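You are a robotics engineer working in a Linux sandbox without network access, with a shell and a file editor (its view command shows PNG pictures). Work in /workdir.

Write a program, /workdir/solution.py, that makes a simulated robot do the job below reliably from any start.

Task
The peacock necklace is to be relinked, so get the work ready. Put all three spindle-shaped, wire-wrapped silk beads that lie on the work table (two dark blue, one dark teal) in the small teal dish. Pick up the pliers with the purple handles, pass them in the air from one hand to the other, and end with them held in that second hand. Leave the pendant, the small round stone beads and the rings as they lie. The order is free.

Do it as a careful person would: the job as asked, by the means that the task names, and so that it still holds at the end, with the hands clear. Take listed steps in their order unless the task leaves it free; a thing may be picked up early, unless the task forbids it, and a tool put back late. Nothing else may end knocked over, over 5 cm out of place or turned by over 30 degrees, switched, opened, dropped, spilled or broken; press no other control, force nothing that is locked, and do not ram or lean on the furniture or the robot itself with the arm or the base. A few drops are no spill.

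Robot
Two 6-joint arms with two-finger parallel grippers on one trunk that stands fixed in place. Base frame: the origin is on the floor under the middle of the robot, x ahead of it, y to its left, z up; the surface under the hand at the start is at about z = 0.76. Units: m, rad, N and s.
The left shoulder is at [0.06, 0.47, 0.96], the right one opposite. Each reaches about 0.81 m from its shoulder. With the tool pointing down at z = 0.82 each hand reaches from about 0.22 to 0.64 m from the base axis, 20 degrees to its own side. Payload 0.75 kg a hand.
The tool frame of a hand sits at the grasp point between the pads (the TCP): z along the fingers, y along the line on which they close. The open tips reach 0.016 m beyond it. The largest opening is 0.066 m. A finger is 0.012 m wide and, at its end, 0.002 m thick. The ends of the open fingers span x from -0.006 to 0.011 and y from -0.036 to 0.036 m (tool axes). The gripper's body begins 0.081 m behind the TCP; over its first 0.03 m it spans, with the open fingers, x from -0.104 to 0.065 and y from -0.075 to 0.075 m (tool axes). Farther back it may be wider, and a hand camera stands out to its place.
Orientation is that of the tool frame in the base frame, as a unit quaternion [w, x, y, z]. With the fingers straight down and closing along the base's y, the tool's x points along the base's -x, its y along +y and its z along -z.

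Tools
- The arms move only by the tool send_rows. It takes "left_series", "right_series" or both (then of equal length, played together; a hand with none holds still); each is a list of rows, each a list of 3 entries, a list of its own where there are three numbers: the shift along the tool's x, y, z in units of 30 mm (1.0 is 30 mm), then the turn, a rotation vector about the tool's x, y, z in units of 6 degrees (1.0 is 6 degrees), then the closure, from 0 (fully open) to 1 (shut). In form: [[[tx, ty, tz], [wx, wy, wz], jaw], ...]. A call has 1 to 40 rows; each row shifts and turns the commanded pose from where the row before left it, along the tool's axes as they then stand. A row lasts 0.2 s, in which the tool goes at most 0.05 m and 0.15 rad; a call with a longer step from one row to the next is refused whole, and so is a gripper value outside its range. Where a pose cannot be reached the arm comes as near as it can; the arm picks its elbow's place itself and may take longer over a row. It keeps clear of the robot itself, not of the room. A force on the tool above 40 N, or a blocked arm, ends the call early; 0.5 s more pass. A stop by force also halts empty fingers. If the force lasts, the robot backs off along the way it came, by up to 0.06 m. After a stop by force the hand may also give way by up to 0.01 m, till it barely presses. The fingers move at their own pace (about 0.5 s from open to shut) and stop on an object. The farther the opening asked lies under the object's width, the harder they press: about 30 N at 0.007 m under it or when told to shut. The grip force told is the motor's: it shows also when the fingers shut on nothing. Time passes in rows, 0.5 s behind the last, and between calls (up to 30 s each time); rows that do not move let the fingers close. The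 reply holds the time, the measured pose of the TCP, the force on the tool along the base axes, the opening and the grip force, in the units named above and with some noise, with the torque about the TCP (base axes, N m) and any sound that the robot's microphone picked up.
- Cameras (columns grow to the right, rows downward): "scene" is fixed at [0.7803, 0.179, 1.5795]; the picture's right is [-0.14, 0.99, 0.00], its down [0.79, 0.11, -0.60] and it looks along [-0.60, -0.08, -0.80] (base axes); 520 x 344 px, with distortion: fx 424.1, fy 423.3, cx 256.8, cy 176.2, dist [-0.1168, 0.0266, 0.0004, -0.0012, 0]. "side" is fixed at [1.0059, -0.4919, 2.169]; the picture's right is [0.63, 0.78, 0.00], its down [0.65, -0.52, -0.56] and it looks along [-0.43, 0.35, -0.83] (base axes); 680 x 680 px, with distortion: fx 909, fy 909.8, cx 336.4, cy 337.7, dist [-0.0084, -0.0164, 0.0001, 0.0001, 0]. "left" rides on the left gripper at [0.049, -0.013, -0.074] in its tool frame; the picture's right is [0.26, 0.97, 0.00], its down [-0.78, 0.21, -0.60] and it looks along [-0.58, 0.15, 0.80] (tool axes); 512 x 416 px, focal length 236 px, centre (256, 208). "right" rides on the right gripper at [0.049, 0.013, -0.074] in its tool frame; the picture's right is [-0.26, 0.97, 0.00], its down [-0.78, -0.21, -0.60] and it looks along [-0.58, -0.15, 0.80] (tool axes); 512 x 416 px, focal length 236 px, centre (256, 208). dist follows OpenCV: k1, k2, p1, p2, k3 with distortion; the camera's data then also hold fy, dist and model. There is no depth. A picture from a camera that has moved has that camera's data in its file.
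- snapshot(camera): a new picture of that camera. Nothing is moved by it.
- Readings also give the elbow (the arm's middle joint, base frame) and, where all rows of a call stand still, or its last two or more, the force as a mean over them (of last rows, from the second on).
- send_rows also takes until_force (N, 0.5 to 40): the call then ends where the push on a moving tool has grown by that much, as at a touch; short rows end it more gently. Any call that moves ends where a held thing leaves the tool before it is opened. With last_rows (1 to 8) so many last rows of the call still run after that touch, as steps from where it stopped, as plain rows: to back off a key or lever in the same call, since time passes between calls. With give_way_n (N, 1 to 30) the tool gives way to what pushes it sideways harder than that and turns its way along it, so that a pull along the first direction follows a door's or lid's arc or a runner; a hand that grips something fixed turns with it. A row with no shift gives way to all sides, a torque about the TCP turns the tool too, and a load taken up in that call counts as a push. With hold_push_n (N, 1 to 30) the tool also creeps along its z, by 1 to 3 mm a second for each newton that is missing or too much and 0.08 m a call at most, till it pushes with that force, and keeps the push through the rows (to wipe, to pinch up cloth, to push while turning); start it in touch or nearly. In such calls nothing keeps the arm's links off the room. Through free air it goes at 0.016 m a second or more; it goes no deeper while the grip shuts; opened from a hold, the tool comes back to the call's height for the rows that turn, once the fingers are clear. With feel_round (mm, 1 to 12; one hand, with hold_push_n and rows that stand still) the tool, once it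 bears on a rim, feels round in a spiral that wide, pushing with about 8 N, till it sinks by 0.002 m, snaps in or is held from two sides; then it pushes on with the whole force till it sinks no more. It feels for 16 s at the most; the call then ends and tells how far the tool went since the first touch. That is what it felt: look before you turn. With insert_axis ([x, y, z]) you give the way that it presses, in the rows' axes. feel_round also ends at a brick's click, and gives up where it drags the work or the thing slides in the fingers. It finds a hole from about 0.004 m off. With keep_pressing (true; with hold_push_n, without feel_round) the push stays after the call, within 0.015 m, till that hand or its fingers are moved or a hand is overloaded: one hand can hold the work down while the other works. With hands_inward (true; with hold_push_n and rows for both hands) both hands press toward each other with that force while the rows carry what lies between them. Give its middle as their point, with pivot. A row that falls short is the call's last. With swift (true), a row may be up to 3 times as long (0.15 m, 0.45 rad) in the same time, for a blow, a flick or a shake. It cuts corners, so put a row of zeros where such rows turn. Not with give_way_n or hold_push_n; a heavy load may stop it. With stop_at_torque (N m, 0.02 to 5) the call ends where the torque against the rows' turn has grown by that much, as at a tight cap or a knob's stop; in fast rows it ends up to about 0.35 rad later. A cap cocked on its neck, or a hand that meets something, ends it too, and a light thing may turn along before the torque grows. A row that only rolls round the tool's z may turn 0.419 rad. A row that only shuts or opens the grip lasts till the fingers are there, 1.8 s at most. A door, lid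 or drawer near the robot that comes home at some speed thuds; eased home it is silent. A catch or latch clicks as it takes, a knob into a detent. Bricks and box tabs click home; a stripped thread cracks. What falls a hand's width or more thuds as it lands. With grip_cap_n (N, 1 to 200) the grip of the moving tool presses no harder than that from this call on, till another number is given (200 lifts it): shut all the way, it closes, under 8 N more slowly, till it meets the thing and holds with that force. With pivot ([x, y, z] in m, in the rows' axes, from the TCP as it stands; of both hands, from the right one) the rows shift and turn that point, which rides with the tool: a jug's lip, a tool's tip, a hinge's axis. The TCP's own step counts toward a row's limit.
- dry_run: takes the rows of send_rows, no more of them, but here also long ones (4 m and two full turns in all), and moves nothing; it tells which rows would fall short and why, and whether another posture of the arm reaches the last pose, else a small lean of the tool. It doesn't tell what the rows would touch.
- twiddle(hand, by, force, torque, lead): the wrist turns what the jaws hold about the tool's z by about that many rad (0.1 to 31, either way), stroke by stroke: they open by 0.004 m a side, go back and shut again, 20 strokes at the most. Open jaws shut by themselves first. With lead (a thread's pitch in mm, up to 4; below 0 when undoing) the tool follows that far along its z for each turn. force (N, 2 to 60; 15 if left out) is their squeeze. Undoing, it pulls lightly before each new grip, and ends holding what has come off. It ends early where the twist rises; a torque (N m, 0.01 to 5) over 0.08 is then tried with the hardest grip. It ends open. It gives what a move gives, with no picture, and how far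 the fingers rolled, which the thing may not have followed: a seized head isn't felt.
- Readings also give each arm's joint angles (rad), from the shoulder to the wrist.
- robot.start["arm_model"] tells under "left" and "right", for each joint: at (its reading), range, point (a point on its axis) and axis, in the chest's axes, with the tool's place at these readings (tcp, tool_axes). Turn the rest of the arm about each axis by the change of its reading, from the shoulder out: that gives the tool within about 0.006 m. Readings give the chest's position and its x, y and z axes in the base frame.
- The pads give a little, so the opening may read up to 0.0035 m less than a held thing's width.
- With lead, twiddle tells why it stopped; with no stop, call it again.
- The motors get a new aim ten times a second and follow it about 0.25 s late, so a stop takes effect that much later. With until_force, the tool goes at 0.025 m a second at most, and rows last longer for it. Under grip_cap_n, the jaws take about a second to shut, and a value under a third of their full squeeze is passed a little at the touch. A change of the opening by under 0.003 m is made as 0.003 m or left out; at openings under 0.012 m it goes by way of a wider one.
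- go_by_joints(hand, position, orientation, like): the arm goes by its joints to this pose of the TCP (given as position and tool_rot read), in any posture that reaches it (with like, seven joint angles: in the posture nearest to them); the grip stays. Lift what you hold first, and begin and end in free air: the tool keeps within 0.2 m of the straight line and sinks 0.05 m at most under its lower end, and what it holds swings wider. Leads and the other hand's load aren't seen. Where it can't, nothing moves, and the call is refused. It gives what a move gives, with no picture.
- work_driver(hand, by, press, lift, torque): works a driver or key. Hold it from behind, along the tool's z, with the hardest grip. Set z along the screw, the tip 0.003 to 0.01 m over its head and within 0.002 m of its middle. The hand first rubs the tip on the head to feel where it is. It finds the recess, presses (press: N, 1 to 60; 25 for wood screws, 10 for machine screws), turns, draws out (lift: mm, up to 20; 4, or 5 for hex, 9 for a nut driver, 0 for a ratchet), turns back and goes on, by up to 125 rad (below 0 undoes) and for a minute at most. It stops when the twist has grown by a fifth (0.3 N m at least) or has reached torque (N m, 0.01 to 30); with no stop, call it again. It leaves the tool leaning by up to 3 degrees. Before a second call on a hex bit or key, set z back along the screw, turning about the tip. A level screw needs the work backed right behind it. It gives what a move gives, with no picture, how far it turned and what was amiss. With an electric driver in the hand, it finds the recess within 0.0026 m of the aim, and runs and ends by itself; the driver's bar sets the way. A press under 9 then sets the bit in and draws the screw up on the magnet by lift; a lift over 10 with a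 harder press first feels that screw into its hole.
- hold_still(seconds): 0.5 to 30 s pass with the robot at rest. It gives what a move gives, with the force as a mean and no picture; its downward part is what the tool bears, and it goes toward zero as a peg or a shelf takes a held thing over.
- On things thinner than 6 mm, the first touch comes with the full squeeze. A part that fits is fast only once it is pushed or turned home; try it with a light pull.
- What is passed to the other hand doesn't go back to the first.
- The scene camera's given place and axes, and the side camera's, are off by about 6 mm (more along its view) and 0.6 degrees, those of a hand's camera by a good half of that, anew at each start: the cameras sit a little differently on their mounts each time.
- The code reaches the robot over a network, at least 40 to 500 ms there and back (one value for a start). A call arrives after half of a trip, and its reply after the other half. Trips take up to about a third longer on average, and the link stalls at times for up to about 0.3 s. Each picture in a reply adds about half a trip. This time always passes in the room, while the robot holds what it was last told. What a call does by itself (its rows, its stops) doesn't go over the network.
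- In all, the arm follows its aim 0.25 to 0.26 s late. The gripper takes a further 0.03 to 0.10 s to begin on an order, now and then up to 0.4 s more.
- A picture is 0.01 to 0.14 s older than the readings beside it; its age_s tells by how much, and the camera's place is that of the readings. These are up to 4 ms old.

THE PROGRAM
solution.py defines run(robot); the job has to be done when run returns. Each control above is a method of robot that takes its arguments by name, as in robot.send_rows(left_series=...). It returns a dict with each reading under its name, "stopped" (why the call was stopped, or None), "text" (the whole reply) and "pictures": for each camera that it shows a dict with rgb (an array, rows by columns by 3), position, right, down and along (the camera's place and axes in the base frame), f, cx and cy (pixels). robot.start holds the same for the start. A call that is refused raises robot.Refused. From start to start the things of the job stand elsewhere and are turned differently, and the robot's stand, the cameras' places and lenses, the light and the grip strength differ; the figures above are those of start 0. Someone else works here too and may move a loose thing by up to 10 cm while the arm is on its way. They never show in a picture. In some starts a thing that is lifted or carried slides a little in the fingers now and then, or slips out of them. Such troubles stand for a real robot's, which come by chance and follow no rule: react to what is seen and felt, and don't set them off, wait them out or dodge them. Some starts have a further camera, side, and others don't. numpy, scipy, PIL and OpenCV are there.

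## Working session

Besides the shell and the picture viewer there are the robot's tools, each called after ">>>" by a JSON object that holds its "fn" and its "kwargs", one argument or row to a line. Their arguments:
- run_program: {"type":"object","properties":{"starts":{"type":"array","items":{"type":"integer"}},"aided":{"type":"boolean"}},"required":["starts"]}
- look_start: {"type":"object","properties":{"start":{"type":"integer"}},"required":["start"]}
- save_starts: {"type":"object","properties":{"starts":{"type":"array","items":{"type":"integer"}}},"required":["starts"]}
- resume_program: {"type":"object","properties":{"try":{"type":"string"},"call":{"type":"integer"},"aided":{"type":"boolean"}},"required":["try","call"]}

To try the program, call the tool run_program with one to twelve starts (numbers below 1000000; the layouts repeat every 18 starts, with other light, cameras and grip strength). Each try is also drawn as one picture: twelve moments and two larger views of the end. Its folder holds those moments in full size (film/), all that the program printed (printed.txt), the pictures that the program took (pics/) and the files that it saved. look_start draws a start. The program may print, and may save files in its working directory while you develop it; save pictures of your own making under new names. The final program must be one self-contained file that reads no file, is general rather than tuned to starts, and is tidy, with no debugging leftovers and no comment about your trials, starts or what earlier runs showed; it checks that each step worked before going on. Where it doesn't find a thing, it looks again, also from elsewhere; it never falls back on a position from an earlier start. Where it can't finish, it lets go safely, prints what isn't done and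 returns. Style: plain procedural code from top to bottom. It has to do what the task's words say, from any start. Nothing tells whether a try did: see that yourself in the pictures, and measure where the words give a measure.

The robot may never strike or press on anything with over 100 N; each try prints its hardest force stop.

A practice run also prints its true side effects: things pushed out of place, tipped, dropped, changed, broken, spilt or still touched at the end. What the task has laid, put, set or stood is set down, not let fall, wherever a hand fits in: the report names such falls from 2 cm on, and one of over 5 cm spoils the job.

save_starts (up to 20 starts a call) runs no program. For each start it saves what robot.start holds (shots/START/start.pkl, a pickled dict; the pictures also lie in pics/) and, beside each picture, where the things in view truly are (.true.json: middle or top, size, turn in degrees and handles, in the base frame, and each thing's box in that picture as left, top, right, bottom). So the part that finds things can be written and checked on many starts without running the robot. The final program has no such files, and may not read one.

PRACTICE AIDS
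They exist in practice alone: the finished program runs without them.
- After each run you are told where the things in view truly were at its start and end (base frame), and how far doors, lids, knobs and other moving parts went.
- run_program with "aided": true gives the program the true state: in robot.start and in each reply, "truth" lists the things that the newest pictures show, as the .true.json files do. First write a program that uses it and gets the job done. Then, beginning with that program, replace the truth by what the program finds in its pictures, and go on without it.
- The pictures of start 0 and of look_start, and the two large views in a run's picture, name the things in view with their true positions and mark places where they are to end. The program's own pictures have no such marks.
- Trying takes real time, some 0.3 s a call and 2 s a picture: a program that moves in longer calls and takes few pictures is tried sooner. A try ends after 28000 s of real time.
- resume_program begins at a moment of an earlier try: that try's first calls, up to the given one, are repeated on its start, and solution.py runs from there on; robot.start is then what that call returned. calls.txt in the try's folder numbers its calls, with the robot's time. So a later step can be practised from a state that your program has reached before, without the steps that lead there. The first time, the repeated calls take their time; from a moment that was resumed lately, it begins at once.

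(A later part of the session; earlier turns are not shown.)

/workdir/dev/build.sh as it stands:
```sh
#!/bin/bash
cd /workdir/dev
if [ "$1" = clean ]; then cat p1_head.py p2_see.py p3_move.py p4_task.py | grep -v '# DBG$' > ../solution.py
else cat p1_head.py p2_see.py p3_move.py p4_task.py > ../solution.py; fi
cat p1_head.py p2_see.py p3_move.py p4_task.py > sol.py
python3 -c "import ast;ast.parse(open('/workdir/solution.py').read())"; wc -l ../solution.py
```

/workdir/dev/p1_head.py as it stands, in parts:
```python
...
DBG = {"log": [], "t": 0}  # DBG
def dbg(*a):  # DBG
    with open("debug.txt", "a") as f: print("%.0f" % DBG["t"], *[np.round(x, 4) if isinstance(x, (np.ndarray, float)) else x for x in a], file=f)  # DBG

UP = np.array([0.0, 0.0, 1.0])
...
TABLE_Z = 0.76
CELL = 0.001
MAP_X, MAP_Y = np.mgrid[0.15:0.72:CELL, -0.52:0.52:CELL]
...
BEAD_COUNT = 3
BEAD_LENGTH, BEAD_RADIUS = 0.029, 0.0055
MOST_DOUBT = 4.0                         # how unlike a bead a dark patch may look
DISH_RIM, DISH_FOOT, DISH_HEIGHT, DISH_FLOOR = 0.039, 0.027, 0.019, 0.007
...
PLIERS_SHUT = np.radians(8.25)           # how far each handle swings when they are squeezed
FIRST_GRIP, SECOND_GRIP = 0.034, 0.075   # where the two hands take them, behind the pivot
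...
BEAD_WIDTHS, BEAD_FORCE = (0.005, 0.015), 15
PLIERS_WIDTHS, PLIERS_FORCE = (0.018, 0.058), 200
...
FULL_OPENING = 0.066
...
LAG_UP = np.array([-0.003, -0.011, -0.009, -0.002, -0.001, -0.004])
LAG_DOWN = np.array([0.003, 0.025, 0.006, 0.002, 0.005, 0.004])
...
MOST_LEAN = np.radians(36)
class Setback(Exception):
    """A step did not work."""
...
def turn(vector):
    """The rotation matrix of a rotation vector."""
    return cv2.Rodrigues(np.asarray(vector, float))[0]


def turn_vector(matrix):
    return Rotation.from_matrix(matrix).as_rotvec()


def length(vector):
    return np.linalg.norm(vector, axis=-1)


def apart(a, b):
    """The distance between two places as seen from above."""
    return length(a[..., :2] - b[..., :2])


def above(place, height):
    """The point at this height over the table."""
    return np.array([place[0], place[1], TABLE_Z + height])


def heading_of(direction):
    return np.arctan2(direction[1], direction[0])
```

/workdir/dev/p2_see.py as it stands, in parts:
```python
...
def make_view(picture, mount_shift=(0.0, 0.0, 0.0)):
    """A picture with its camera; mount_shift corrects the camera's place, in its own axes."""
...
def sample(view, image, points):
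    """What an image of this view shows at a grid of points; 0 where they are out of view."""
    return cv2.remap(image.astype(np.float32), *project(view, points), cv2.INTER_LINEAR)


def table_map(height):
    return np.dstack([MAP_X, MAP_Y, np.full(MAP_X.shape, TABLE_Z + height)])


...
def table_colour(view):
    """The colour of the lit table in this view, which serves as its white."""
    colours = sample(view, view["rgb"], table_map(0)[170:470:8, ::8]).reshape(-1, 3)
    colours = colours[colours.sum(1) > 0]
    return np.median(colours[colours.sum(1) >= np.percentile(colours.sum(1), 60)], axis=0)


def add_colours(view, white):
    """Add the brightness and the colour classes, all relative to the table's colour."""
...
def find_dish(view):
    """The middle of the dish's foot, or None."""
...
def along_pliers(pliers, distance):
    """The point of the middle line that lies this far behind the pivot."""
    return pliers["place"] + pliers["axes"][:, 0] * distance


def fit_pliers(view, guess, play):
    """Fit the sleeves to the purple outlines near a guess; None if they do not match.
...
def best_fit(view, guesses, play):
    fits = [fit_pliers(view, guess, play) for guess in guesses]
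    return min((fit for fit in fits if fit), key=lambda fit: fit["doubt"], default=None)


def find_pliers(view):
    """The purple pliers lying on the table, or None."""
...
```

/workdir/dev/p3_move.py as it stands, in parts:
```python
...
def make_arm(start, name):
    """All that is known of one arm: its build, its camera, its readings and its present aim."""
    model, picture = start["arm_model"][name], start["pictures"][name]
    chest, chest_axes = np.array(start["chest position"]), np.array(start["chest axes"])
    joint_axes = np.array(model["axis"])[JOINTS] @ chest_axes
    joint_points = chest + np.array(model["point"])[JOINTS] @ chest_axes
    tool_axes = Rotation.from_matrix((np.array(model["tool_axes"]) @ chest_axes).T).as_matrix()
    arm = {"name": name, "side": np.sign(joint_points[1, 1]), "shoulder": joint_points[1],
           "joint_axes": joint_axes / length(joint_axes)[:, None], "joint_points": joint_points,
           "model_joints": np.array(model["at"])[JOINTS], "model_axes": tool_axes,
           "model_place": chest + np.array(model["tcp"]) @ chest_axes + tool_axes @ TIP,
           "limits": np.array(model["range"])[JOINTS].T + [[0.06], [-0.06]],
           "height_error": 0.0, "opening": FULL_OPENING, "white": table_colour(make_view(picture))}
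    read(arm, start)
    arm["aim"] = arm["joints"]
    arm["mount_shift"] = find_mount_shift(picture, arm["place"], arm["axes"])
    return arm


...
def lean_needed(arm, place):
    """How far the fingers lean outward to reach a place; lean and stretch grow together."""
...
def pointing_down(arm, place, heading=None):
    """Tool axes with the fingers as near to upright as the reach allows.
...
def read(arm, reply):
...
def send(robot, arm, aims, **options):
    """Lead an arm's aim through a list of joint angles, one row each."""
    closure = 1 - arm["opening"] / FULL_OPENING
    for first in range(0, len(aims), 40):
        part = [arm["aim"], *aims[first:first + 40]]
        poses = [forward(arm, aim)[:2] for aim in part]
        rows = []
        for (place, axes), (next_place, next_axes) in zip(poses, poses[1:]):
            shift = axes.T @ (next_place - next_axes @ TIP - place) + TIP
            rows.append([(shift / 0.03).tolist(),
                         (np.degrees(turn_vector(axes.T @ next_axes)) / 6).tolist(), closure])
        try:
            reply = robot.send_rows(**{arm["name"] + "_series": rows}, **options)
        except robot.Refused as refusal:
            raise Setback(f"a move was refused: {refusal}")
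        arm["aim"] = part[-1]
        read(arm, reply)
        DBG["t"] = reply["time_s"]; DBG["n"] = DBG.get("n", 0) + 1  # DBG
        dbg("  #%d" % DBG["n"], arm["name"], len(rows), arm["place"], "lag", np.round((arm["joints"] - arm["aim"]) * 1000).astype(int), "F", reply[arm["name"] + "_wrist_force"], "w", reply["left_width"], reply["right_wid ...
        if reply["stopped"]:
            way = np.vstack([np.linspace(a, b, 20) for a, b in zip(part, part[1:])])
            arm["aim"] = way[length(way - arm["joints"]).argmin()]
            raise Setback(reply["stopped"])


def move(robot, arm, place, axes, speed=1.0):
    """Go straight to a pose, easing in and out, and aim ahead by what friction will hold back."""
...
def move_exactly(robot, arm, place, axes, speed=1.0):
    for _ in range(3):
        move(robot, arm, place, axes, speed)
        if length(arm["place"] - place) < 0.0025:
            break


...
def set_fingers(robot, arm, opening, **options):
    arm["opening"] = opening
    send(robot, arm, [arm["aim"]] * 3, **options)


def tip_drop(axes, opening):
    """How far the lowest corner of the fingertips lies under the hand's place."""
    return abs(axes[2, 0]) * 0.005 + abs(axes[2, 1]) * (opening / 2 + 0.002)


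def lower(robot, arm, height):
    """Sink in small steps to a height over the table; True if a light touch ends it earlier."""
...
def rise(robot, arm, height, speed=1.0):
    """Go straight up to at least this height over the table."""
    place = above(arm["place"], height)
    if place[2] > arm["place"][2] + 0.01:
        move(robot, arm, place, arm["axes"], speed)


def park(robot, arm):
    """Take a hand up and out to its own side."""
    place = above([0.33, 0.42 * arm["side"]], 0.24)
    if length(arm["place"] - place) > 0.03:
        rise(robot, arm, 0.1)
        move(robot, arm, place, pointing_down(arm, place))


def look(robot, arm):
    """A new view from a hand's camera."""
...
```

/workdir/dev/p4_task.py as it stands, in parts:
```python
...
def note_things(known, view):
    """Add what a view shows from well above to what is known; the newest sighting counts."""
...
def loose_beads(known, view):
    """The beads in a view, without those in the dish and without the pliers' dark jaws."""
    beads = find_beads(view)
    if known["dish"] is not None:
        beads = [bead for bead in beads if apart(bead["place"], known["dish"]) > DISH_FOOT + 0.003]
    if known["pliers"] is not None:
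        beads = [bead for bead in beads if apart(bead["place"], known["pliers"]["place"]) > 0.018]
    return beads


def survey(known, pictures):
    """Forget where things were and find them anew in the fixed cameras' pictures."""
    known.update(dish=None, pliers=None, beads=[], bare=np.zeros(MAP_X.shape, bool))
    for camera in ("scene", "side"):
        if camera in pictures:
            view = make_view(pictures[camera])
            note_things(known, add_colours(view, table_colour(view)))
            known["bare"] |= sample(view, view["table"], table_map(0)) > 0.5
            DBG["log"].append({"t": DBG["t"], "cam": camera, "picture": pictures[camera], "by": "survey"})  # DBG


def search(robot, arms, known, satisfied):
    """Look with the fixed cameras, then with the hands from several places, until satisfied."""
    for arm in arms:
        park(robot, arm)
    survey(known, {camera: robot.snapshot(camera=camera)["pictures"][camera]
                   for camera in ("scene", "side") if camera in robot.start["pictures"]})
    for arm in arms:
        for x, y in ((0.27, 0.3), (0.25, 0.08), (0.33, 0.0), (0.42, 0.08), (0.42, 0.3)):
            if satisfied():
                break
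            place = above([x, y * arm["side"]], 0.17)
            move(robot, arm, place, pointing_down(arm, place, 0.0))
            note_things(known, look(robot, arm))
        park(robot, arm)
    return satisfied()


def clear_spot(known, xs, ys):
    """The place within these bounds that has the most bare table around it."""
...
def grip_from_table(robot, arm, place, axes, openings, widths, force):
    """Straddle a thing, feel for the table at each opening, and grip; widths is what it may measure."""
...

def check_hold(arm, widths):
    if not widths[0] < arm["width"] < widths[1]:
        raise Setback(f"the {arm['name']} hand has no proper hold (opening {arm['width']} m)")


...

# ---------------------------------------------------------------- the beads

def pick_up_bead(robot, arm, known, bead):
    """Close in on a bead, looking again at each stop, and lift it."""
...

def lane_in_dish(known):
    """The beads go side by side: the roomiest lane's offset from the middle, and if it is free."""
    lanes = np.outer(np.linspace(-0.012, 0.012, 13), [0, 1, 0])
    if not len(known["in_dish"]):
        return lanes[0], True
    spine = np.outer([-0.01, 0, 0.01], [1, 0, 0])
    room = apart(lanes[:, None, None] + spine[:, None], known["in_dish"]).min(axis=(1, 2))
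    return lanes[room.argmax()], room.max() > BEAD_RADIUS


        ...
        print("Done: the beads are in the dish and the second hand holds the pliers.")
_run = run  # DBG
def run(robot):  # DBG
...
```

```bash
cd /workdir/dev; python3 - <<'E'
p=open('p1_head.py').read()
p=p.replace('MOST_DOUBT = 4.0                         # how unlike a bead a dark patch may look','LITTLE_DOUBT, MOST_DOUBT = 2.3, 4.0      # how unlike a bead a dark patch may look')
open('p1_head.py','w').write(p)

p=open('p3_move.py').read()
p=p.replace('''"height_error": 0.0, "opening": FULL_OPENING, "white": table_colour(make_view(picture))}''','''"height_error": 0.0, "opening": FULL_OPENING, "stopped": False,
           "white": table_colour(make_view(picture))}''')
p=p.replace('''            raise Setback(reply["stopped"])

''','''            arm["stopped"] = True
            raise Setback(reply["stopped"])


def regain_aim(robot, arm):
    """A stop shifts the robot's aim. Find it again from the lags of a small swing up and back."""
    lags = []
    for swing in (-0.05, 0.05):
        send(robot, arm, [arm["aim"] + swing * share for share in (0.25, 0.5, 0.75, 1, 1)])
        lags.append(arm["joints"] - arm["aim"])
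    arm["aim"] = arm["aim"] + (sum(lags) - LAG_UP - LAG_DOWN) / 2
    arm["stopped"] = False

''')
p=p.replace('''def park(robot''','''def withdraw(robot, arm):
    """Draw a hand back along its fingers."""
    move(robot, arm, arm["place"] - arm["axes"][:, 2] * 0.09, arm["axes"], speed=0.6)


def park(robot''')
open('p3_move.py','w').write(p)

p=open('p4_task.py').read()
p=p.replace('> DISH_FOOT + 0.003]','> DISH_RIM - 0.004]')
a=p.index('def check_hold'); b=p.index('# ---------------------------------------------------------------- the beads')
p=p[:a]+'''def holds(arm):
    return arm["opening"] == 0 and arm["width"] > 0.002


def check_hold(arm, widths):
    if not widths[0] < arm["width"] < widths[1]:
        raise Setback(f"the {arm['name']} hand has no proper hold (opening {arm['width']} m)")


def let_go(robot, arm):
    set_fingers(robot, arm, min(2 * arm["width"], FULL_OPENING))


def set_down(robot, arm, spot):
    """Lower what a hand holds onto the table and let go."""
    axes = pointing_down(arm, above(spot, 0.06))
    rise(robot, arm, 0.04)
    move(robot, arm, above(spot, max(0.04, arm["place"][2] - TABLE_Z - 0.04)), axes)
    move(robot, arm, above(spot, 0.015), axes, speed=0.4)
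    lower(robot, arm, -0.005)
    let_go(robot, arm)


def recover(robot, arm, known):
    """After a setback: set down what a hand still holds, and leave it open and clear of the table."""
    for _ in range(3):
        try:
            set_fingers(robot, arm, arm["opening"])
            if holds(arm) and arm["place"][2] > TABLE_Z + 0.02:
                own_side = sorted([0.03 * arm["side"], 0.3 * arm["side"]])
                set_down(robot, arm, clear_spot(known, (0.3, 0.45), own_side))
            elif holds(arm):
                let_go(robot, arm)
            if arm["place"][2] < TABLE_Z + 0.08 or arm["axes"][2, 2] > -0.5:
                withdraw(robot, arm)
            set_fingers(robot, arm, FULL_OPENING)
            if arm["stopped"]:
                regain_aim(robot, arm)
            return
        except Setback as setback:
            print("While backing off:", setback)


'''+p[b:]
a=p.index('def lane_in_dish'); b=p.index('_run = run')
p=p[:a]+'''def lane_in_dish(known, heading):
    """The beads go side by side: the roomiest lane's offset from the middle, and if it is free."""
    along, across, _ = turn(UP * heading).T
    lanes = np.outer(np.linspace(-0.011, 0.011, 13), across)
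    if not len(known["in_dish"]):
        return lanes[0], True
    spine = np.outer([-0.01, 0, 0.01], along)
    room = apart(lanes[:, None, None] + spine[:, None], known["in_dish"]).min(axis=(1, 2))
    return lanes[room.argmax()], room.max() > BEAD_RADIUS


def lay_in_dish(robot, arms, arm, known):
    """Carry the held bead low to the dish and set it down there."""
    for _ in range(4):
        place = above(known["dish"], 0.04)
        if lean_needed(arm, place) > MOST_LEAN:
            set_down(robot, arm, clear_spot(known, (0.3, 0.4), (-0.05, 0.05)))
            raise Setback("the dish is out of this hand's reach; the bead lies ready for the other")
        # The lanes run the way that the hands lean, so that no finger leans over the rim.
        heading = np.average([heading_of(place - each["shoulder"]) for each in arms],
                             weights=[0.01 + lean_needed(each, place) for each in arms])
        move(robot, arm, place, pointing_down(arm, place, heading), speed=0.8)
        check_hold(arm, BEAD_WIDTHS)
        dish = find_dish(look(robot, arm))
        dbg("dish", dish)  # DBG
        if dish is None:
            for view in fixed_views(robot):
                note_things(known, view)
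            continue
        known["dish"] = dish
        if apart(dish, place) < 0.025:
            break
    else:
        known["dish"] = None
        raise Setback("the dish is not where it was expected")
    offset, free = lane_in_dish(known, heading)
    axes = pointing_down(arm, above(dish + offset, 0.03), heading)
    height = DISH_FLOOR + (0.001 if free else 0.006) + 0.008 * abs(axes[2, 0])
    dbg("spot", offset, free, height)  # DBG
    move_exactly(robot, arm, above(dish + offset, 0.032), axes)
    move(robot, arm, above(dish + offset, height + 0.004), axes, speed=0.3)
    lower(robot, arm, height)
    set_fingers(robot, arm, arm["width"] + 0.0065)
    rise(robot, arm, 0.06, speed=0.5)


def count_in_dish(robot, arm, known):
    """Look into the dish; note which of its spots are taken, and how many beads that makes."""
    place = above(known["dish"], 0.09)
    place[:2] += (arm["shoulder"] - place)[:2] * max(0, 1 - 0.64 / apart(place, arm["shoulder"]))
    arm["opening"] = FULL_OPENING
    move(robot, arm, place, pointing_down(arm, place))
    view = look(robot, arm)
    note_things(known, view)
    known["dish"] = find_dish(view)
    if known["dish"] is None:
        raise Setback("the dish is not where it was expected")
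    offsets = CELL * np.moveaxis(np.mgrid[-35:36, -35:36, :1][..., 0], 0, -1)
    light = sample(view, view["light"], above(known["dish"], DISH_FLOOR + BEAD_RADIUS) + offsets)
    light = cv2.morphologyEx(light, cv2.MORPH_OPEN, np.ones((3, 3)))
    inside = length(offsets) < 0.031
    wall = np.median(light[~inside & (length(offsets) < 0.035)])
    known["in_dish"] = offsets[inside & (light < 0.52 * wall)]
    sight = view["place"] - known["dish"]
    area = len(known["in_dish"]) * CELL ** 2 * sight[2] / length(sight)
    dbg("count", area / (np.pi / 2 * BEAD_LENGTH * BEAD_RADIUS), sight[2] / length(sight))  # DBG
    known["count"] = min(int(area / (np.pi / 2 * BEAD_LENGTH * BEAD_RADIUS) + 0.55),
                         known["lifted"], BEAD_COUNT)


def gather_beads(robot, arms, known):
    """Put the beads in the dish, until all are seen in it or no more are found."""
    def at_hand():
        return known["dish"] is not None and any(b["doubt"] < LITTLE_DOUBT for b in known["beads"])

    arm, other = arms
    searched = False
    for _ in range(16):
        try:
            if known["dish"] is None:
                if not search(robot, arms, known, lambda: known["dish"] is not None):
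                    return
            if known["lifted"]:
                if lean_needed(arm, known["dish"]) > MOST_LEAN:
                    arm, other = other, arm
                park(robot, other)
                count_in_dish(robot, arm, known)
            if known["count"] == BEAD_COUNT:
                return
            if not at_hand() and not (searched and known["beads"]):
                searched = not search(robot, arms, known, at_hand)
                if known["dish"] is None or not known["beads"]:
                    return
            bead = known["beads"].pop(0)
            arm, other = sorted(arms, key=lambda each: (
                4 * lean_needed(each, above(bead["place"], 0.025))
                + lean_needed(each, above(known["dish"], 0.04))
                + 0.1 * apart(bead["place"], each["shoulder"])))
            dbg("== bead", bead["place"], bead["doubt"], arm["name"])  # DBG
            park(robot, other)
            pick_up_bead(robot, arm, known, bead)
            known["lifted"] += 1
            searched = False
            lay_in_dish(robot, arms, arm, known)
        except Setback as setback:
            print("Beads:", setback)
            dbg("SETBACK", setback)  # DBG
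            for each in arms:
                recover(robot, each, known)
            note_things(known, look(robot, arm))


# ---------------------------------------------------------------- the pliers

def pick_up_pliers(robot, arm, pliers):
    """Take the pliers across both handles, just behind the joint, with the handles toward the camera."""
    place = above(along_pliers(pliers, 0.06), 0.11)
    move(robot, arm, place, pointing_down(arm, place, heading_of(-pliers["axes"][:, 0])))
    pliers = find_pliers(look(robot, arm))
    for _ in range(3):
        if pliers is None:
            break
        dbg("pliers", pliers["place"], pliers["doubt"], pliers["f"])  # DBG
        place, heading = along_pliers(pliers, FIRST_GRIP), heading_of(-pliers["axes"][:, 0])
        axes = pointing_down(arm, above(place, 0.045), heading)
        move(robot, arm, above(place, 0.036 + tip_drop(axes, FULL_OPENING)), axes)
        pliers = fit_pliers(look(robot, arm), dict(pliers, place=above(pliers["place"], 0.0045)),
                            [0.01, 0.01, 0.004, 0.04, 0.04, 0.15])
        if pliers is not None and apart(along_pliers(pliers, FIRST_GRIP), arm["place"]) < 0.012:
            dbg("pliers", pliers["place"], pliers["doubt"], pliers["f"])  # DBG
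            place, heading = along_pliers(pliers, FIRST_GRIP), heading_of(-pliers["axes"][:, 0])
            axes = pointing_down(arm, above(place, 0.025), heading)
            grip_from_table(robot, arm, place, axes, (0.06,), PLIERS_WIDTHS, PLIERS_FORCE)
            see_held_pliers(robot, arm, FIRST_GRIP)
            return
    raise Setback("the pliers are not where they were expected")


def see_held_pliers(robot, arm, grip):
    """How the pliers lie in a hand that took them this far behind the pivot; they may have swung."""
    swings = [arm["axes"] @ turn([0, angle, 0]) for angle in (0, -0.5, 0.5, -1, 1)]
    guesses = [{"place": arm["place"] - arm["axes"][:, 2] * 0.006 - axes[:, 0] * grip, "axes": axes,
                "squeeze": PLIERS_SHUT} for axes in swings]
    pliers = best_fit(look(robot, arm), guesses, [0.01, 0.005, 0.01, 0.05, 0.3, 0.1])
    if pliers is None:
        raise Setback(f"the {arm['name']} hand's camera does not show the pliers in it")
    dbg("held", np.round(1000 * arm["axes"].T @ (along_pliers(pliers, grip) - arm["place"]), 1), np.degrees(turn_vector(arm["axes"].T @ pliers["axes"])).round(), pliers["doubt"].round(2), pliers["f"][:3].round(2), arm["width"])  # DBG
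    return pliers


def hold_out_pliers(robot, giver, spot):
    """Point the giving hand at the other side, with the handles hanging down over a spot."""
    across = np.array([0, -giver["side"], 0.0])
    place = above(spot, 0.08) - across * 0.06
    move(robot, giver, place, pointing_down(giver, place), speed=0.8)
    move(robot, giver, above(spot, 0.17), np.array([-UP, np.cross(across, -UP), across]).T, speed=0.8)
    check_hold(giver, PLIERS_WIDTHS)


def take_pliers(robot, giver, taker):
    """Bring the taking hand, face to face with the other, around the handles and shut it."""
    pliers = see_held_pliers(robot, giver, FIRST_GRIP)
    if (along_pliers(pliers, SECOND_GRIP) - giver["place"]) @ giver["axes"][:, 0] < 0.022:
        raise Setback("the pliers have slid too far for the other hand to take them")
    axes = giver["axes"] * [1, -1, -1]
    for gap in (0.14, 0.08):
        move(robot, taker, along_pliers(pliers, SECOND_GRIP) - axes[:, 2] * gap, axes)
    # The two arms' readings can differ by centimetres, so the taking hand goes by its own camera.
    guesses = [dict(pliers, place=pliers["place"] + axes @ [x, y, 0])
               for x in (-0.02, 0, 0.02) for y in (-0.05, -0.025, 0, 0.025, 0.05)]
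    for _ in range(8):
        pliers = best_fit(look(robot, taker), guesses, [0.02, 0.02, 0.02, 0.06, 0.2, 0.12])
        if pliers is None:
            raise Setback("the taking hand does not see the pliers")
        guesses, grip = [pliers], along_pliers(pliers, SECOND_GRIP)
        along, aside, ahead = (grip - taker["place"]) @ taker["axes"]
        dbg("take", np.round(1000 * np.array([along, aside, ahead]), 1), np.degrees(turn_vector(taker["axes"].T @ (pliers["axes"] * [1, -1, -1]))).round(), pliers["doubt"].round(2), pliers["f"][:3].round(2))  # DBG
        centred = abs(along) < 0.008 and abs(aside) < 0.005
        if centred and ahead < -0.011:
            set_fingers(robot, taker, 0.0, grip_cap_n=PLIERS_FORCE)
            check_hold(taker, PLIERS_WIDTHS)
            return
        axes = turn(np.cross(axes[:, 1], -pliers["axes"][:, 1])) @ axes
        move_exactly(robot, taker, grip + axes[:, 2] * (0.016 if centred else -0.025), axes, 0.5)
    raise Setback("the taking hand does not get around the handles")


def pass_pliers(robot, arms, known):
    """Pick up the pliers and pass them on; tells whether the second hand holds them."""
    giver, taker = known["roles"] or arms
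    try:
        if not search(robot, arms, known, lambda: known["pliers"] is not None):
            raise Setback("they are not to be seen")
        place = along_pliers(known["pliers"], FIRST_GRIP)
        if not known["roles"] or lean_needed(giver, place) > MOST_LEAN:
            giver, taker = sorted(arms, key=lambda arm: apart(place, arm["shoulder"]))
        spot = clear_spot(known, (0.37, 0.43), sorted([-0.03 * giver["side"], 0.16 * giver["side"]]))
        dbg("== pliers", giver["name"], spot)  # DBG
        pick_up_pliers(robot, giver, known["pliers"])
        known["roles"] = giver, taker
        hold_out_pliers(robot, giver, spot)
        take_pliers(robot, giver, taker)
        set_fingers(robot, giver, FULL_OPENING)
        withdraw(robot, giver)
        park(robot, giver)
        set_fingers(robot, taker, 0.0)
        check_hold(taker, PLIERS_WIDTHS)
        see_held_pliers(robot, taker, SECOND_GRIP)
        return True
    except Setback as setback:
        print("Pliers:", setback)
        dbg("SETBACK", setback)  # DBG
        if holds(giver):
            taker["opening"] = FULL_OPENING
        for arm in sorted(arms, key=holds):
            recover(robot, arm, known)
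        return False


def run(robot):
    arms = [make_arm(robot.start, name) for name in ("left", "right")]
    known = {"in_dish": np.zeros((0, 3)), "lifted": 0, "count": 0, "roles": None}
    survey(robot, known)
    passed = False
    for _ in range(6):
        gather_beads(robot, arms, known)
        passed = pass_pliers(robot, arms, known)
        if passed:
            break
    if known["count"] < BEAD_COUNT:
        print(f"Not done: only {known['count']} of the {BEAD_COUNT} beads were seen in the dish.")
    if not passed:
        print("Not done: the pliers are not held in the second hand.")
    if passed and known["count"] == BEAD_COUNT:
        print("Done: the beads are in the dish and the second hand holds the pliers.")
'''+p[b:]
a=p.index('def survey'); b=p.index('def search')
p=p[:a]+'''def fixed_views(robot):
    """New views from the cameras that are fixed in the room."""
    views = []
    for camera in ("scene", "side"):
        if camera in robot.start["pictures"]:
            picture = robot.snapshot(camera=camera)["pictures"][camera]
            view = make_view(picture)
            views.append(add_colours(view, table_colour(view)))
            DBG["log"].append({"t": DBG["t"], "cam": camera, "picture": picture, "by": "survey"})  # DBG
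    return views


def survey(robot, known):
    """Forget where things were and find them anew with the fixed cameras."""
    known.update(dish=None, pliers=None, beads=[], bare=np.zeros(MAP_X.shape, bool))
    for view in fixed_views(robot):
        note_things(known, view)
        known["bare"] |= sample(view, view["table"], table_map(0)) > 0.5


'''+p[b:]
p=p.replace('''    survey(known, {camera: robot.snapshot(camera=camera)["pictures"][camera]
                   for camera in ("scene", "side") if camera in robot.start["pictures"]})
''','''    survey(robot, known)
''')
open('p4_task.py','w').write(p)
E
./build.sh; cat t_see.py | head -40
```

```text
960 ../solution.py
from lib import *
import os,time
G={}; exec(open('p1_head.py').read()+open('p2_see.py').read(),G); G['LIMIT']=8; globals().update({k:v for k,v in G.items() if not k.startswith('__')})
TP={};FP=[];miss=[];E={};t0=time.time();SHIFT=[]
for s in sorted(map(int,os.listdir('../shots'))):
    d=load(s); T=allthings(s)
    dish=np.array([t for t in T if 'dish' in t['name']][0]['centre']); B=[t for t in T if 'silk' in t['name']]
    pl=[t for t in T if t['name']=='chain-nose pliers'][0]; hd=[t for t in T if t['name']=='chain-nose pliers handle'][0]
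    for cam,p in d['pictures'].items():
        sh=np.zeros(3)
        if cam in('left','right'):
            pp,R=pose(d,cam); sh=find_mount_shift(p,pp+R@TIP,R); SHIFT.append(sh)
        v=make_view(p,sh); add_colours(v,table_colour(v)); k='hand' if cam in('left','right') else cam
        x=find_dish(v); E.setdefault((k,'dish'),[]).append(np.nan if x is None else apart(x,dish)*1000)
        x=find_pliers(v); E.setdefault((k,'pl'),[]).append(np.nan if x is None else apart(x['place'],np.array(hd['pivot']))*1000)
        if x is None and k!='hand': miss.append((s,cam,'pl'))
        if x: E.setdefault((k,'plyaw'),[]).append(abs((np.degrees(heading_of(x['axes'][:,0]))-pl['yaw']-165+180)%360-180))
        got=set()
        for b in find_beads(v):
            dd=[apart(b['place'],np.array(t['centre'])) for t in B]; i=np.argmin(dd)
            if dd[i]<(0.045 if k=='hand' else 0.03):
                got.add(i); TP.setdefault(k,[]).append(np.r_[b['doubt'],b['f'],dd[i]*1000,abs((np.degrees(b['heading'])-B[i]['yaw']+90)%180-90)])
            else:
                n=min(T,key=lambda t:apart(b['place'],np.array(t['centre'])))
                FP.append((b['doubt'],s,cam,b['place'][:2].round(3),n['name'][:14] if apart(b['place'],np.array(n['centre']))<0.08 else '-',b['f'].round(2)))
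        if k!='hand' and len(got)<3: miss.append((s,cam,[B[i]['centre'][:2] for i in range(3) if i not in got]))
print('time',time.time()-t0,'shift',np.mean(SHIFT,0),np.std(SHIFT,0),abs(np.array(SHIFT)).max(0))
for k,e in E.items(): print(k,np.isnan(e).sum(),np.nanpercentile(e,[50,90,100]).round(1))
for k,a in TP.items(): print(k,len(a)); print(np.percentile(a,[0,5,50,95,100],axis=0).round(2))
print(miss)
for f in sorted(FP,key=lambda f:f[0])[:22]: print(round(f[0],1),*f[1:])
```

```bash
cd /workdir/dev; python3 - <<'E'
p=open('p4_task.py').read()
p=p.replace('''            if arm["place"][2] < TABLE_Z + 0.08 or arm["axes"][2, 2] > -0.5:
                withdraw(robot, arm)
''','''            level = arm["axes"][2, 2] > -0.5
            if level or arm["place"][2] < TABLE_Z + 0.08:
                withdraw(robot, arm)
''').replace('''                regain_aim(robot, arm)
            return
''','''                regain_aim(robot, arm)
            if level:
                park(robot, arm)
            return
''')
open('p4_task.py','w').write(p)
E
./build.sh; python3 t_see.py | head -10
```

```text
963 ../solution.py
time 172.11004090309143 shift [-0.0001 -0.0002  0.0001] [0.0022 0.002  0.0038] [0.0056 0.0048 0.0092]
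('scene', 'dish') 0 [ 9.4 14.3 20.5]
('scene', 'pl') 0 [10.2 17.2 20.1]
('scene', 'plyaw') 0 [2.8 4.1 4.9]
('hand', 'dish') 8 [15.7 31.  44.3]
('hand', 'pl') 36 [16.1 26.6 40.5]
('hand', 'plyaw') 0 [ 1.8  4.8 28.7]
('side', 'dish') 0 [ 8.  11.5 14.6]
('side', 'pl') 0 [ 8.9 14.6 20.2]
('side', 'plyaw') 0 [2.2 3.2 4.5]
```

>>> {"fn": "run_program", "kwargs": {
  "starts": [4,7,8,9,10,11]
}}

```text
start 4: the program ran to its end; ended at 291 s after 129 calls; force stops 0; side effects: none; picture: runs/009_start4/film.png
truly, at the start (base frame, m): wire-wrapped silk bead middle [0.424, -0.134, 0.765], turned 82.0 degrees; findings dish middle [0.457, -0.049, 0.77], turned 87.0 degrees; wire-wrapped silk bead middle [0.313, 0.027, 0.765], turned -125.0 degrees; wire-wrapped silk bead middle [0.417, 0.089, 0.765], turned -37.0 degrees; chain-nose pliers middle [0.352, 0.157, 0.764], turned -84.0 degrees; chain-nose pliers handle middle [0.386, 0.168, 0.764], turned to -0.0 degrees (shut 17.0, open 0.0); round-nose pliers handle middle [0.589, -0.165, 0.764], turned to -0.0 degrees (shut 17.0, open 0.0); round-nose pliers middle [0.613, -0.192, 0.764], turned 28.0 degrees
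truly, at the end (base frame, m): wire-wrapped silk bead middle [0.457, -0.051, 0.772], turned -33.0 degrees; findings dish middle [0.456, -0.05, 0.77], turned 87.0 degrees; wire-wrapped silk bead middle [0.465, -0.043, 0.773], turned 151.0 degrees; wire-wrapped silk bead middle [0.448, -0.061, 0.772], turned -23.0 degrees; chain-nose pliers middle [0.402, 0.068, 0.913], turned -6.0 degrees; chain-nose pliers handle middle [0.419, 0.066, 0.894], turned to 16.5 degrees (shut 17.0, open 0.0); round pendant blank middle [0.566, 0.018, 0.761], turned -90.0 degrees; peacock pendant middle [0.588, 0.097, 0.766], turned -90.0 degrees; stone bead link middle [0.609, 0.082, 0.764], turned -90.0 degrees; stone bead link middle [0.609, 0.113, 0.764], turned 90.0 degrees; stone bead link middle [0.653, 0.15, 0.764], turned 45.0 degrees; small clear bag middle [0.675, 0.099, 0.761]; round-nose pliers handle middle [0.589, -0.165, 0.764], turned to -0.0 degrees (shut 17.0, open 0.0); round-nose pliers middle [0.613, -0.192, 0.764], turned 28.0 degrees; flat-nose pliers middle [0.607, 0.423, 0.764], turned -18.0 degrees; howlite bead middle [0.56, -0.255, 0.764], turned 4.0 degrees
truly, parts that move: chain-nose pliers handle turns from 17 (shut) to 0 (open) degrees: -0 at the start, -0 to 16.5 on the way, 16.5 at the end; round-nose pliers handle turns from 17 (shut) to 0 (open) degrees: -0 at the start, -0 to -0 on the way, -0 at the end; kitchen scale tare button slides from 0 (shut) to 2 (open) mm: -0 at the start, -0 to -0 on the way, -0 at the end; flat-nose pliers handle turns from 17 (shut) to 0 (open) degrees: -0 at the start, -0 to -0 on the way, -0 at the end
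Done: the beads are in the dish and the second hand holds the pliers.

start 7: the program ran to its end; ended at 255 s after 131 calls; force stops 0; side effects: none; picture: runs/009_start7/film.png
truly, at the start (base frame, m): wire-wrapped silk bead middle [0.332, -0.118, 0.765], turned 77.0 degrees; findings dish middle [0.398, 0.027, 0.77], turned 179.0 degrees; wire-wrapped silk bead middle [0.39, 0.126, 0.765], turned 140.0 degrees; wire-wrapped silk bead middle [0.532, 0.207, 0.765], turned -136.0 degrees; chain-nose pliers middle [0.45, 0.244, 0.764], turned -89.0 degrees; chain-nose pliers handle middle [0.485, 0.253, 0.764], turned to -0.0 degrees (shut 17.0, open 0.0); peacock pendant middle [0.638, 0.097, 0.766], turned -90.0 degrees; stone bead link middle [0.659, 0.113, 0.764], turned 90.0 degrees; stone bead link middle [0.659, 0.082, 0.764], turned -90.0 degrees; round pendant blank middle [0.616, 0.018, 0.761], turned -90.0 degrees; stone bead link middle [0.703, 0.15, 0.764], turned 45.0 degrees; flat-nose pliers middle [0.657, 0.423, 0.764], turned -18.0 degrees; lobster clasp middle [0.712, 0.103, 0.762], turned 161.0 degrees; lobster clasp middle [0.709, 0.093, 0.762], turned -32.0 degrees; stone bead link middle [0.689, 0.032, 0.764], turned 174.0 degrees; small clear bag middle [0.725, 0.099, 0.761]
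truly, at the end (base frame, m): wire-wrapped silk bead middle [0.39, 0.033, 0.772], turned 39.0 degrees; findings dish middle [0.398, 0.027, 0.77], turned 179.0 degrees; wire-wrapped silk bead middle [0.401, 0.027, 0.773], turned -138.0 degrees; wire-wrapped silk bead middle [0.407, 0.016, 0.772], turned -136.0 degrees; chain-nose pliers middle [0.375, 0.155, 0.929], turned 14.0 degrees; chain-nose pliers handle middle [0.392, 0.153, 0.911], turned to 16.5 degrees (shut 17.0, open 0.0); peacock pendant middle [0.638, 0.097, 0.766], turned -90.0 degrees; round pendant blank middle [0.616, 0.018, 0.761], turned -90.0 degrees; stone bead link middle [0.659, 0.113, 0.764], turned 90.0 degrees; stone bead link middle [0.659, 0.082, 0.764], turned -90.0 degrees; stone bead link middle [0.703, 0.15, 0.764], turned 45.0 degrees; stone bead link middle [0.689, 0.032, 0.764], turned 174.0 degrees; lobster clasp middle [0.709, 0.093, 0.762], turned -32.0 degrees; lobster clasp middle [0.712, 0.103, 0.762], turned 161.0 degrees; small clear bag middle [0.725, 0.099, 0.761]; flat-nose pliers middle [0.657, 0.423, 0.764], turned -18.0 degrees
truly, parts that move: chain-nose pliers handle turns from 17 (shut) to 0 (open) degrees: -0 at the start, -0 to 16.5 on the way, 16.5 at the end; round-nose pliers handle turns from 17 (shut) to 0 (open) degrees: -0 at the start, -0 to -0 on the way, -0 at the end; flat-nose pliers handle turns from 17 (shut) to 0 (open) degrees: -0 at the start, -0 to -0 on the way, -0 at the end
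Done: the beads are in the dish and the second hand holds the pliers.

start 8: the program ran to its end; ended at 282 s after 140 calls; force stops 0; side effects: none; picture: runs/009_start8/film.png
truly, at the start (base frame, m): wire-wrapped silk bead middle [0.309, -0.124, 0.765], turned 52.0 degrees; findings dish middle [0.373, 0.009, 0.77], turned -111.0 degrees; wire-wrapped silk bead middle [0.27, -0.003, 0.765], turned -87.0 degrees; wire-wrapped silk bead middle [0.347, 0.17, 0.765], turned 49.0 degrees; chain-nose pliers middle [0.247, 0.142, 0.764], turned 98.0 degrees; round pendant blank middle [0.516, -0.082, 0.761], turned -90.0 degrees; chain-nose pliers handle middle [0.213, 0.128, 0.764], turned to -0.0 degrees (shut 17.0, open 0.0); peacock pendant middle [0.538, -0.003, 0.766], turned -90.0 degrees; round-nose pliers handle middle [0.539, -0.265, 0.764], turned to -0.0 degrees (shut 17.0, open 0.0); flat-nose pliers middle [0.557, 0.323, 0.764], turned -18.0 degrees; round-nose pliers middle [0.563, -0.292, 0.764], turned 28.0 degrees; flat-nose pliers handle middle [0.56, 0.358, 0.764], turned to -0.0 degrees (shut 17.0, open 0.0); small clear bag middle [0.625, -0.001, 0.761]; silver bangle middle [0.54, -0.43, 0.769], turned -90.0 degrees
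truly, at the end (base frame, m): wire-wrapped silk bead middle [0.36, 0.017, 0.772], turned 44.0 degrees; findings dish middle [0.373, 0.008, 0.77], turned -110.0 degrees; wire-wrapped silk bead middle [0.371, 0.011, 0.773], turned 27.0 degrees; wire-wrapped silk bead middle [0.378, 0.001, 0.772], turned 32.0 degrees; chain-nose pliers middle [0.371, 0.144, 0.928], turned 13.0 degrees; chain-nose pliers handle middle [0.388, 0.143, 0.909], turned to 16.5 degrees (shut 17.0, open 0.0); flat-nose pliers middle [0.557, 0.323, 0.764], turned -18.0 degrees; flat-nose pliers handle middle [0.56, 0.358, 0.764], turned to -0.0 degrees (shut 17.0, open 0.0); small clear bag middle [0.625, -0.001, 0.761]; steel bench block middle [0.54, 0.52, 0.769], turned -84.0 degrees; carnelian bead middle [0.62, 0.43, 0.764], turned -90.0 degrees; bead organiser box middle [0.734, 0.355, 0.774], turned -90.0 degrees
truly, parts that move: chain-nose pliers handle turns from 17 (shut) to 0 (open) degrees: -0 at the start, -0 to 16.5 on the way, 16.5 at the end; round-nose pliers handle turns from 17 (shut) to 0 (open) degrees: -0 at the start, -0 to -0 on the way, -0 at the end; flat-nose pliers handle turns from 17 (shut) to 0 (open) degrees: -0 at the start, -0 to -0 on the way, -0 at the end; kitchen scale tare button slides from 0 (shut) to 2 (open) mm: -0 at the start, -0 to -0 on the way, -0 at the end
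Done: the beads are in the dish and the second hand holds the pliers.

start 9: the program ran to its end; ended at 265 s after 144 calls; force stops 0; side effects: none; picture: runs/009_start9/film.png
truly, at the start (base frame, m): wire-wrapped silk bead middle [0.342, -0.063, 0.765], turned -34.0 degrees; findings dish middle [0.468, 0.004, 0.77], turned -113.0 degrees; wire-wrapped silk bead middle [0.352, -0.015, 0.765], turned -97.0 degrees; wire-wrapped silk bead middle [0.482, 0.205, 0.765], turned -13.0 degrees; chain-nose pliers middle [0.323, 0.286, 0.764], turned 74.0 degrees; chain-nose pliers handle middle [0.287, 0.287, 0.764], turned to -0.0 degrees (shut 17.0, open 0.0); round-nose pliers handle middle [0.639, -0.165, 0.764], turned to -0.0 degrees (shut 17.0, open 0.0); round-nose pliers middle [0.663, -0.192, 0.764], turned 28.0 degrees; round pendant blank middle [0.616, 0.018, 0.761], turned -90.0 degrees
truly, at the end (base frame, m): wire-wrapped silk bead middle [0.464, 0.019, 0.772], turned 16.0 degrees; findings dish middle [0.468, 0.005, 0.77], turned -113.0 degrees; wire-wrapped silk bead middle [0.47, 0.01, 0.772], turned -167.0 degrees; wire-wrapped silk bead middle [0.463, -0.01, 0.772], turned -4.0 degrees; chain-nose pliers middle [0.405, 0.161, 0.919], turned -9.0 degrees; chain-nose pliers handle middle [0.423, 0.162, 0.9], turned to 16.5 degrees (shut 17.0, open 0.0); peacock pendant middle [0.638, 0.097, 0.766], turned -90.0 degrees; round pendant blank middle [0.616, 0.018, 0.761], turned -90.0 degrees; stone bead link middle [0.659, 0.113, 0.764], turned 90.0 degrees; pendant bail middle [0.658, 0.098, 0.763], turned -81.0 degrees; stone bead link middle [0.659, 0.082, 0.764], turned -90.0 degrees; small clear bag middle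 [0.725, 0.099, 0.761]; flat-nose pliers middle [0.657, 0.423, 0.764], turned -18.0 degrees; turquoise bead middle [0.625, 0.505, 0.764], turned -43.0 degrees; flat-nose pliers handle middle [0.66, 0.458, 0.764], turned to -0.0 degrees (shut 17.0, open 0.0); round-nose pliers handle middle [0.639, -0.165, 0.764], turned to -0.0 degrees (shut 17.0, open 0.0)
truly, parts that move: chain-nose pliers handle turns from 17 (shut) to 0 (open) degrees: -0 at the start, -0 to 16.5 on the way, 16.5 at the end; round-nose pliers handle turns from 17 (shut) to 0 (open) degrees: -0 at the start, -0 to -0 on the way, -0 at the end; flat-nose pliers handle turns from 17 (shut) to 0 (open) degrees: -0 at the start, -0 to -0 on the way, -0 at the end
Done: the beads are in the dish and the second hand holds the pliers.

start 10: the program ran to its end; ended at 248 s after 136 calls; force stops 0; side effects: none; picture: runs/009_start10/film.png
truly, at the start (base frame, m): wire-wrapped silk bead middle [0.369, -0.141, 0.765], turned 76.0 degrees; findings dish middle [0.453, 0.033, 0.77], turned -1.0 degrees; wire-wrapped silk bead middle [0.398, -0.048, 0.765], turned 95.0 degrees; wire-wrapped silk bead middle [0.437, 0.231, 0.765], turned -50.0 degrees; chain-nose pliers middle [0.3, 0.232, 0.764], turned 7.0 degrees; howlite bead middle [0.56, -0.205, 0.764], turned 4.0 degrees; round-nose pliers handle middle [0.589, -0.115, 0.764], turned to -0.0 degrees (shut 17.0, open 0.0); round-nose pliers middle [0.613, -0.142, 0.764], turned 28.0 degrees; chain-nose pliers handle middle [0.288, 0.266, 0.764], turned to -0.0 degrees (shut 17.0, open 0.0); silver bangle middle [0.59, -0.28, 0.769], turned -90.0 degrees; round pendant blank middle [0.566, 0.068, 0.761], turned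 -90.0 degrees; peacock pendant middle [0.588, 0.147, 0.766], turned -90.0 degrees; leather polishing block middle [0.57, -0.38, 0.772], turned -20.0 degrees; stone bead link middle [0.609, 0.132, 0.764], turned -90.0 degrees; stone bead link middle [0.609, 0.163, 0.764], turned 90.0 degrees; stone bead link middle [0.639, 0.082, 0.764], turned 174.0 degrees
truly, at the end (base frame, m): wire-wrapped silk bead middle [0.453, 0.032, 0.772], turned 18.0 degrees; findings dish middle [0.453, 0.033, 0.77], turned -1.0 degrees; wire-wrapped silk bead middle [0.444, 0.053, 0.773], turned 13.0 degrees; wire-wrapped silk bead middle [0.46, 0.017, 0.772], turned 25.0 degrees; chain-nose pliers middle [0.399, 0.165, 0.93], turned 43.0 degrees; chain-nose pliers handle middle [0.418, 0.163, 0.913], turned to 16.5 degrees (shut 17.0, open 0.0); peacock pendant middle [0.588, 0.147, 0.766], turned -90.0 degrees; round pendant blank middle [0.566, 0.068, 0.761], turned -90.0 degrees; stone bead link middle [0.609, 0.163, 0.764], turned 90.0 degrees; stone bead link middle [0.609, 0.132, 0.764], turned -90.0 degrees; stone bead link middle [0.639, 0.082, 0.764], turned 174.0 degrees; stone bead link middle [0.653, 0.2, 0.764], turned 45.0 degrees; lobster clasp middle [0.659, 0.143, 0.762], turned -32.0 degrees; lobster clasp middle [0.662, 0.153, 0.762], turned 161.0 degrees; small clear bag middle [0.675, 0.149, 0.761]; round-nose pliers handle middle [0.589, -0.115, 0.764], turned to -0.0 degrees (shut 17.0, open 0.0)
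truly, parts that move: round-nose pliers handle turns from 17 (shut) to 0 (open) degrees: -0 at the start, -0 to -0 on the way, -0 at the end; chain-nose pliers handle turns from 17 (shut) to 0 (open) degrees: -0 at the start, -0 to 16.5 on the way, 16.5 at the end; kitchen scale tare button slides from 0 (shut) to 2 (open) mm: -0 at the start, -0 to -0 on the way, -0 at the end; flat-nose pliers handle turns from 17 (shut) to 0 (open) degrees: -0 at the start, -0 to -0 on the way, -0 at the end
Done: the beads are in the dish and the second hand holds the pliers.

start 11: the program ran to its end; ended at 254 s after 136 calls; force stops 0; side effects: none; picture: runs/009_start11/film.png
truly, at the start (base frame, m): wire-wrapped silk bead middle [0.282, -0.086, 0.765], turned -44.0 degrees; findings dish middle [0.475, 0.006, 0.77], turned 101.0 degrees; wire-wrapped silk bead middle [0.418, -0.104, 0.765], turned -64.0 degrees; wire-wrapped silk bead middle [0.483, 0.139, 0.765], turned 62.0 degrees; chain-nose pliers middle [0.393, 0.195, 0.764], turned -105.0 degrees; chain-nose pliers handle middle [0.429, 0.194, 0.764], turned to -0.0 degrees (shut 17.0, open 0.0); round-nose pliers handle middle [0.589, -0.215, 0.764], turned to -0.0 degrees (shut 17.0, open 0.0); round pendant blank middle [0.566, -0.032, 0.761], turned -90.0 degrees; round-nose pliers middle [0.613, -0.242, 0.764], turned 28.0 degrees; peacock pendant middle [0.588, 0.047, 0.766], turned -90.0 degrees; stone bead link middle [0.639, -0.018, 0.764], turned 174.0 degrees; stone bead link middle [0.609, 0.032, 0.764], turned -90.0 degrees; stone bead link middle [0.609, 0.063, 0.764], turned 90.0 degrees; silver bangle middle [0.59, -0.38, 0.769], turned -90.0 degrees; flat-nose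 pliers middle [0.607, 0.373, 0.764], turned -18.0 degrees; small clear bag middle [0.675, 0.049, 0.761]
truly, at the end (base frame, m): wire-wrapped silk bead middle [0.472, 0.025, 0.772], turned 9.0 degrees; findings dish middle [0.475, 0.001, 0.77], turned 103.0 degrees; wire-wrapped silk bead middle [0.472, 0.006, 0.772], turned 4.0 degrees; wire-wrapped silk bead middle [0.474, -0.012, 0.772], turned 3.0 degrees; chain-nose pliers middle [0.375, 0.07, 0.928], turned 0.0 degrees; chain-nose pliers handle middle [0.392, 0.07, 0.908], turned to 16.5 degrees (shut 17.0, open 0.0); peacock pendant middle [0.588, 0.047, 0.766], turned -90.0 degrees; round pendant blank middle [0.566, -0.032, 0.761], turned -90.0 degrees; stone bead link middle [0.609, 0.063, 0.764], turned 90.0 degrees; stone bead link middle [0.609, 0.032, 0.764], turned -90.0 degrees; stone bead link middle [0.639, -0.018, 0.764], turned 174.0 degrees; stone bead link middle [0.653, 0.1, 0.764], turned 45.0 degrees; lobster clasp middle [0.659, 0.043, 0.762], turned -32.0 degrees; lobster clasp middle [0.662, 0.053, 0.762], turned 161.0 degrees; small clear bag middle [0.675, 0.049, 0.761]; turquoise bead middle [0.575, 0.455, 0.764], turned -43.0 degrees
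truly, parts that move: chain-nose pliers handle turns from 17 (shut) to 0 (open) degrees: -0 at the start, -0 to 16.5 on the way, 16.5 at the end; round-nose pliers handle turns from 17 (shut) to 0 (open) degrees: -0 at the start, -0 to -0 on the way, -0 at the end; flat-nose pliers handle turns from 17 (shut) to 0 (open) degrees: -0 at the start, -0 to -0 on the way, -0 at the end
Beads: no bead lies where one was expected
Done: the beads are in the dish and the second hand holds the pliers.
```

```bash
cd /workdir/dev; cat > digest.py <<'E'
import sys,glob,re,os,numpy as np
for pat in sys.argv[1:]:
  for d in sorted(glob.glob(f'/workdir/runs/{pat}*')):
    T=open(d+'/debug.txt').read().splitlines()
    nums=lambda s:[float(x) for x in re.findall(r'-?\d+\.?\d*',s)]
    F=[np.linalg.norm(nums(re.search(r'F \[(.*?)\]',l).group(1))) for l in T if ' F [' in l]
    doubts=[nums(l)[5] for l in T if re.match(r'\d+ bead ',l)]
    cnt=[round(nums(l)[1],1) for l in T if ' count ' in l]
    felt=[round(nums(l)[1]*1000) for l in T if ' felt ' in l]
    wid=[round(nums(l)[2]*1000) for l in T if ' felt ' in l]
    off=[round(nums(l)[4]*1000) for l in T if ' felt ' in l]
    f=lambda l:'%d,%d,%d/%d'%tuple(round(nums(l)[k]) for k in (1,2,3,5))
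    hs=[('h' if ' held ' in l else 't')+f(l) for l in T if re.match(r'\d+ (held|take) ',l)]
    pd=max([nums(l)[7] for l in T if re.match(r'\d+ (held|take) ',l)],default=0)
    print(os.path.basename(d),'F%.0f'%max(F),'dbt%.1f'%max(doubts,default=0),'cnt',*cnt,'felt',*felt,'w',*wid,'off',*off,'|',*hs,'pd',pd)
    for l in T:
        if 'SETBACK' in l or re.search('thud|sound|heard|click',l): print('     ',l[:20],'..',l[-170:] if len(l)>190 else l[20:])
E
python3 digest.py 009; grep -B9 -A9 SETB ../runs/009_start11/debug.txt | grep -vE ' err |#' | cut -c1-250
```

```text
009_start10 F30 dbt3.1 cnt 1.1 2.2 3.3 felt 0 0 0 0 w 9 10 9 31 off 1 2 4 -2 | h6,0,-5/-5 h2,1,1/4 t-13,2,92/4 t1,-4,22/5 t0,0,-18/7 h0,0,-16/4 pd 0.46
009_start11 F32 dbt1.5 cnt 1.0 2.1 2.0 3.0 felt 0 0 0 0 w 9 10 10 33 off 1 0 0 -2 | h-2,1,-2/2 h-3,1,-1/4 t-6,-10,84/0 t0,0,25/0 t0,0,-17/0 h-1,0,-16/-3 pd 0.36
      108 SETBACK no bead  .. lies where one was expected
009_start4 F31 dbt2.8 cnt 1.0 2.2 3.4 felt 1 0 1 0 w 9 10 10 33 off 1 4 2 0 | h-1,2,-1/0 h-1,0,-1/-1 t18,33,80/-4 t-5,-2,23/3 t-6,-3,-16/3 h-6,0,-14/-1 pd 0.26
009_start7 F31 dbt2.3 cnt 1.0 2.6 3.0 felt 2 0 0 0 w 9 9 9 33 off 2 -3 1 0 | h1,1,-2/-2 h1,1,-2/-2 t-7,2,71/3 t-3,1,-17/4 h-3,0,-16/1 pd 0.29
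009_start8 F28 dbt3.2 cnt 1.0 1.7 3.0 felt -1 0 -2 0 w 10 9 10 33 off -3 6 -3 3 | h-1,0,0/4 h-2,1,0/4 t8,-2,85/7 t-3,0,23/7 t-3,-1,-15/6 h-3,0,-12/1 pd 0.39
009_start9 F32 dbt1.8 cnt 1.0 2.2 3.4 felt 1 3 0 -2 w 10 10 10 35 off -1 -1 -4 0 | h-4,1,-6/-1 h-5,1,-5/0 t7,-3,78/-2 t-2,6,-18/-1 t-10,-2,26/-2 t-6,0,26/-2 t-4,1,-16/-1 h-4,0,-14/-5 pd 0.26
104 look 9
104 known [0.474  0.0043 0.76  ] (array([0.382, 0.166, 0.758]), 0.79) [(array([ 0.432, -0.038]), 1.3), (array([ 0.419, -0.096]), 2.3), (array([ 0.33 , -0.061]), 3.3), (array([ 0.359, -0.076]), 3.3)]
104 count 2.0524 0.9117
104 == bead [ 0.4324 -0.0384  0.7655] 1.2768 right
108 look 10
108 known [0.4738 0.0049 0.76  ] (array([0.382, 0.166, 0.758]), 0.79) [(array([ 0.419, -0.105]), 0.9), (array([ 0.33 , -0.061]), 3.3), (array([ 0.359, -0.076]), 3.3)]
108 SETBACK no bead lies where one was expected
114 look 11
114 known [0.4738 0.0048 0.76  ] (array([0.382, 0.166, 0.758]), 0.79) [(array([ 0.419, -0.105]), 0.8), (array([ 0.33 , -0.061]), 3.3), (array([ 0.359, -0.076]), 3.3)]
116 look 12
```

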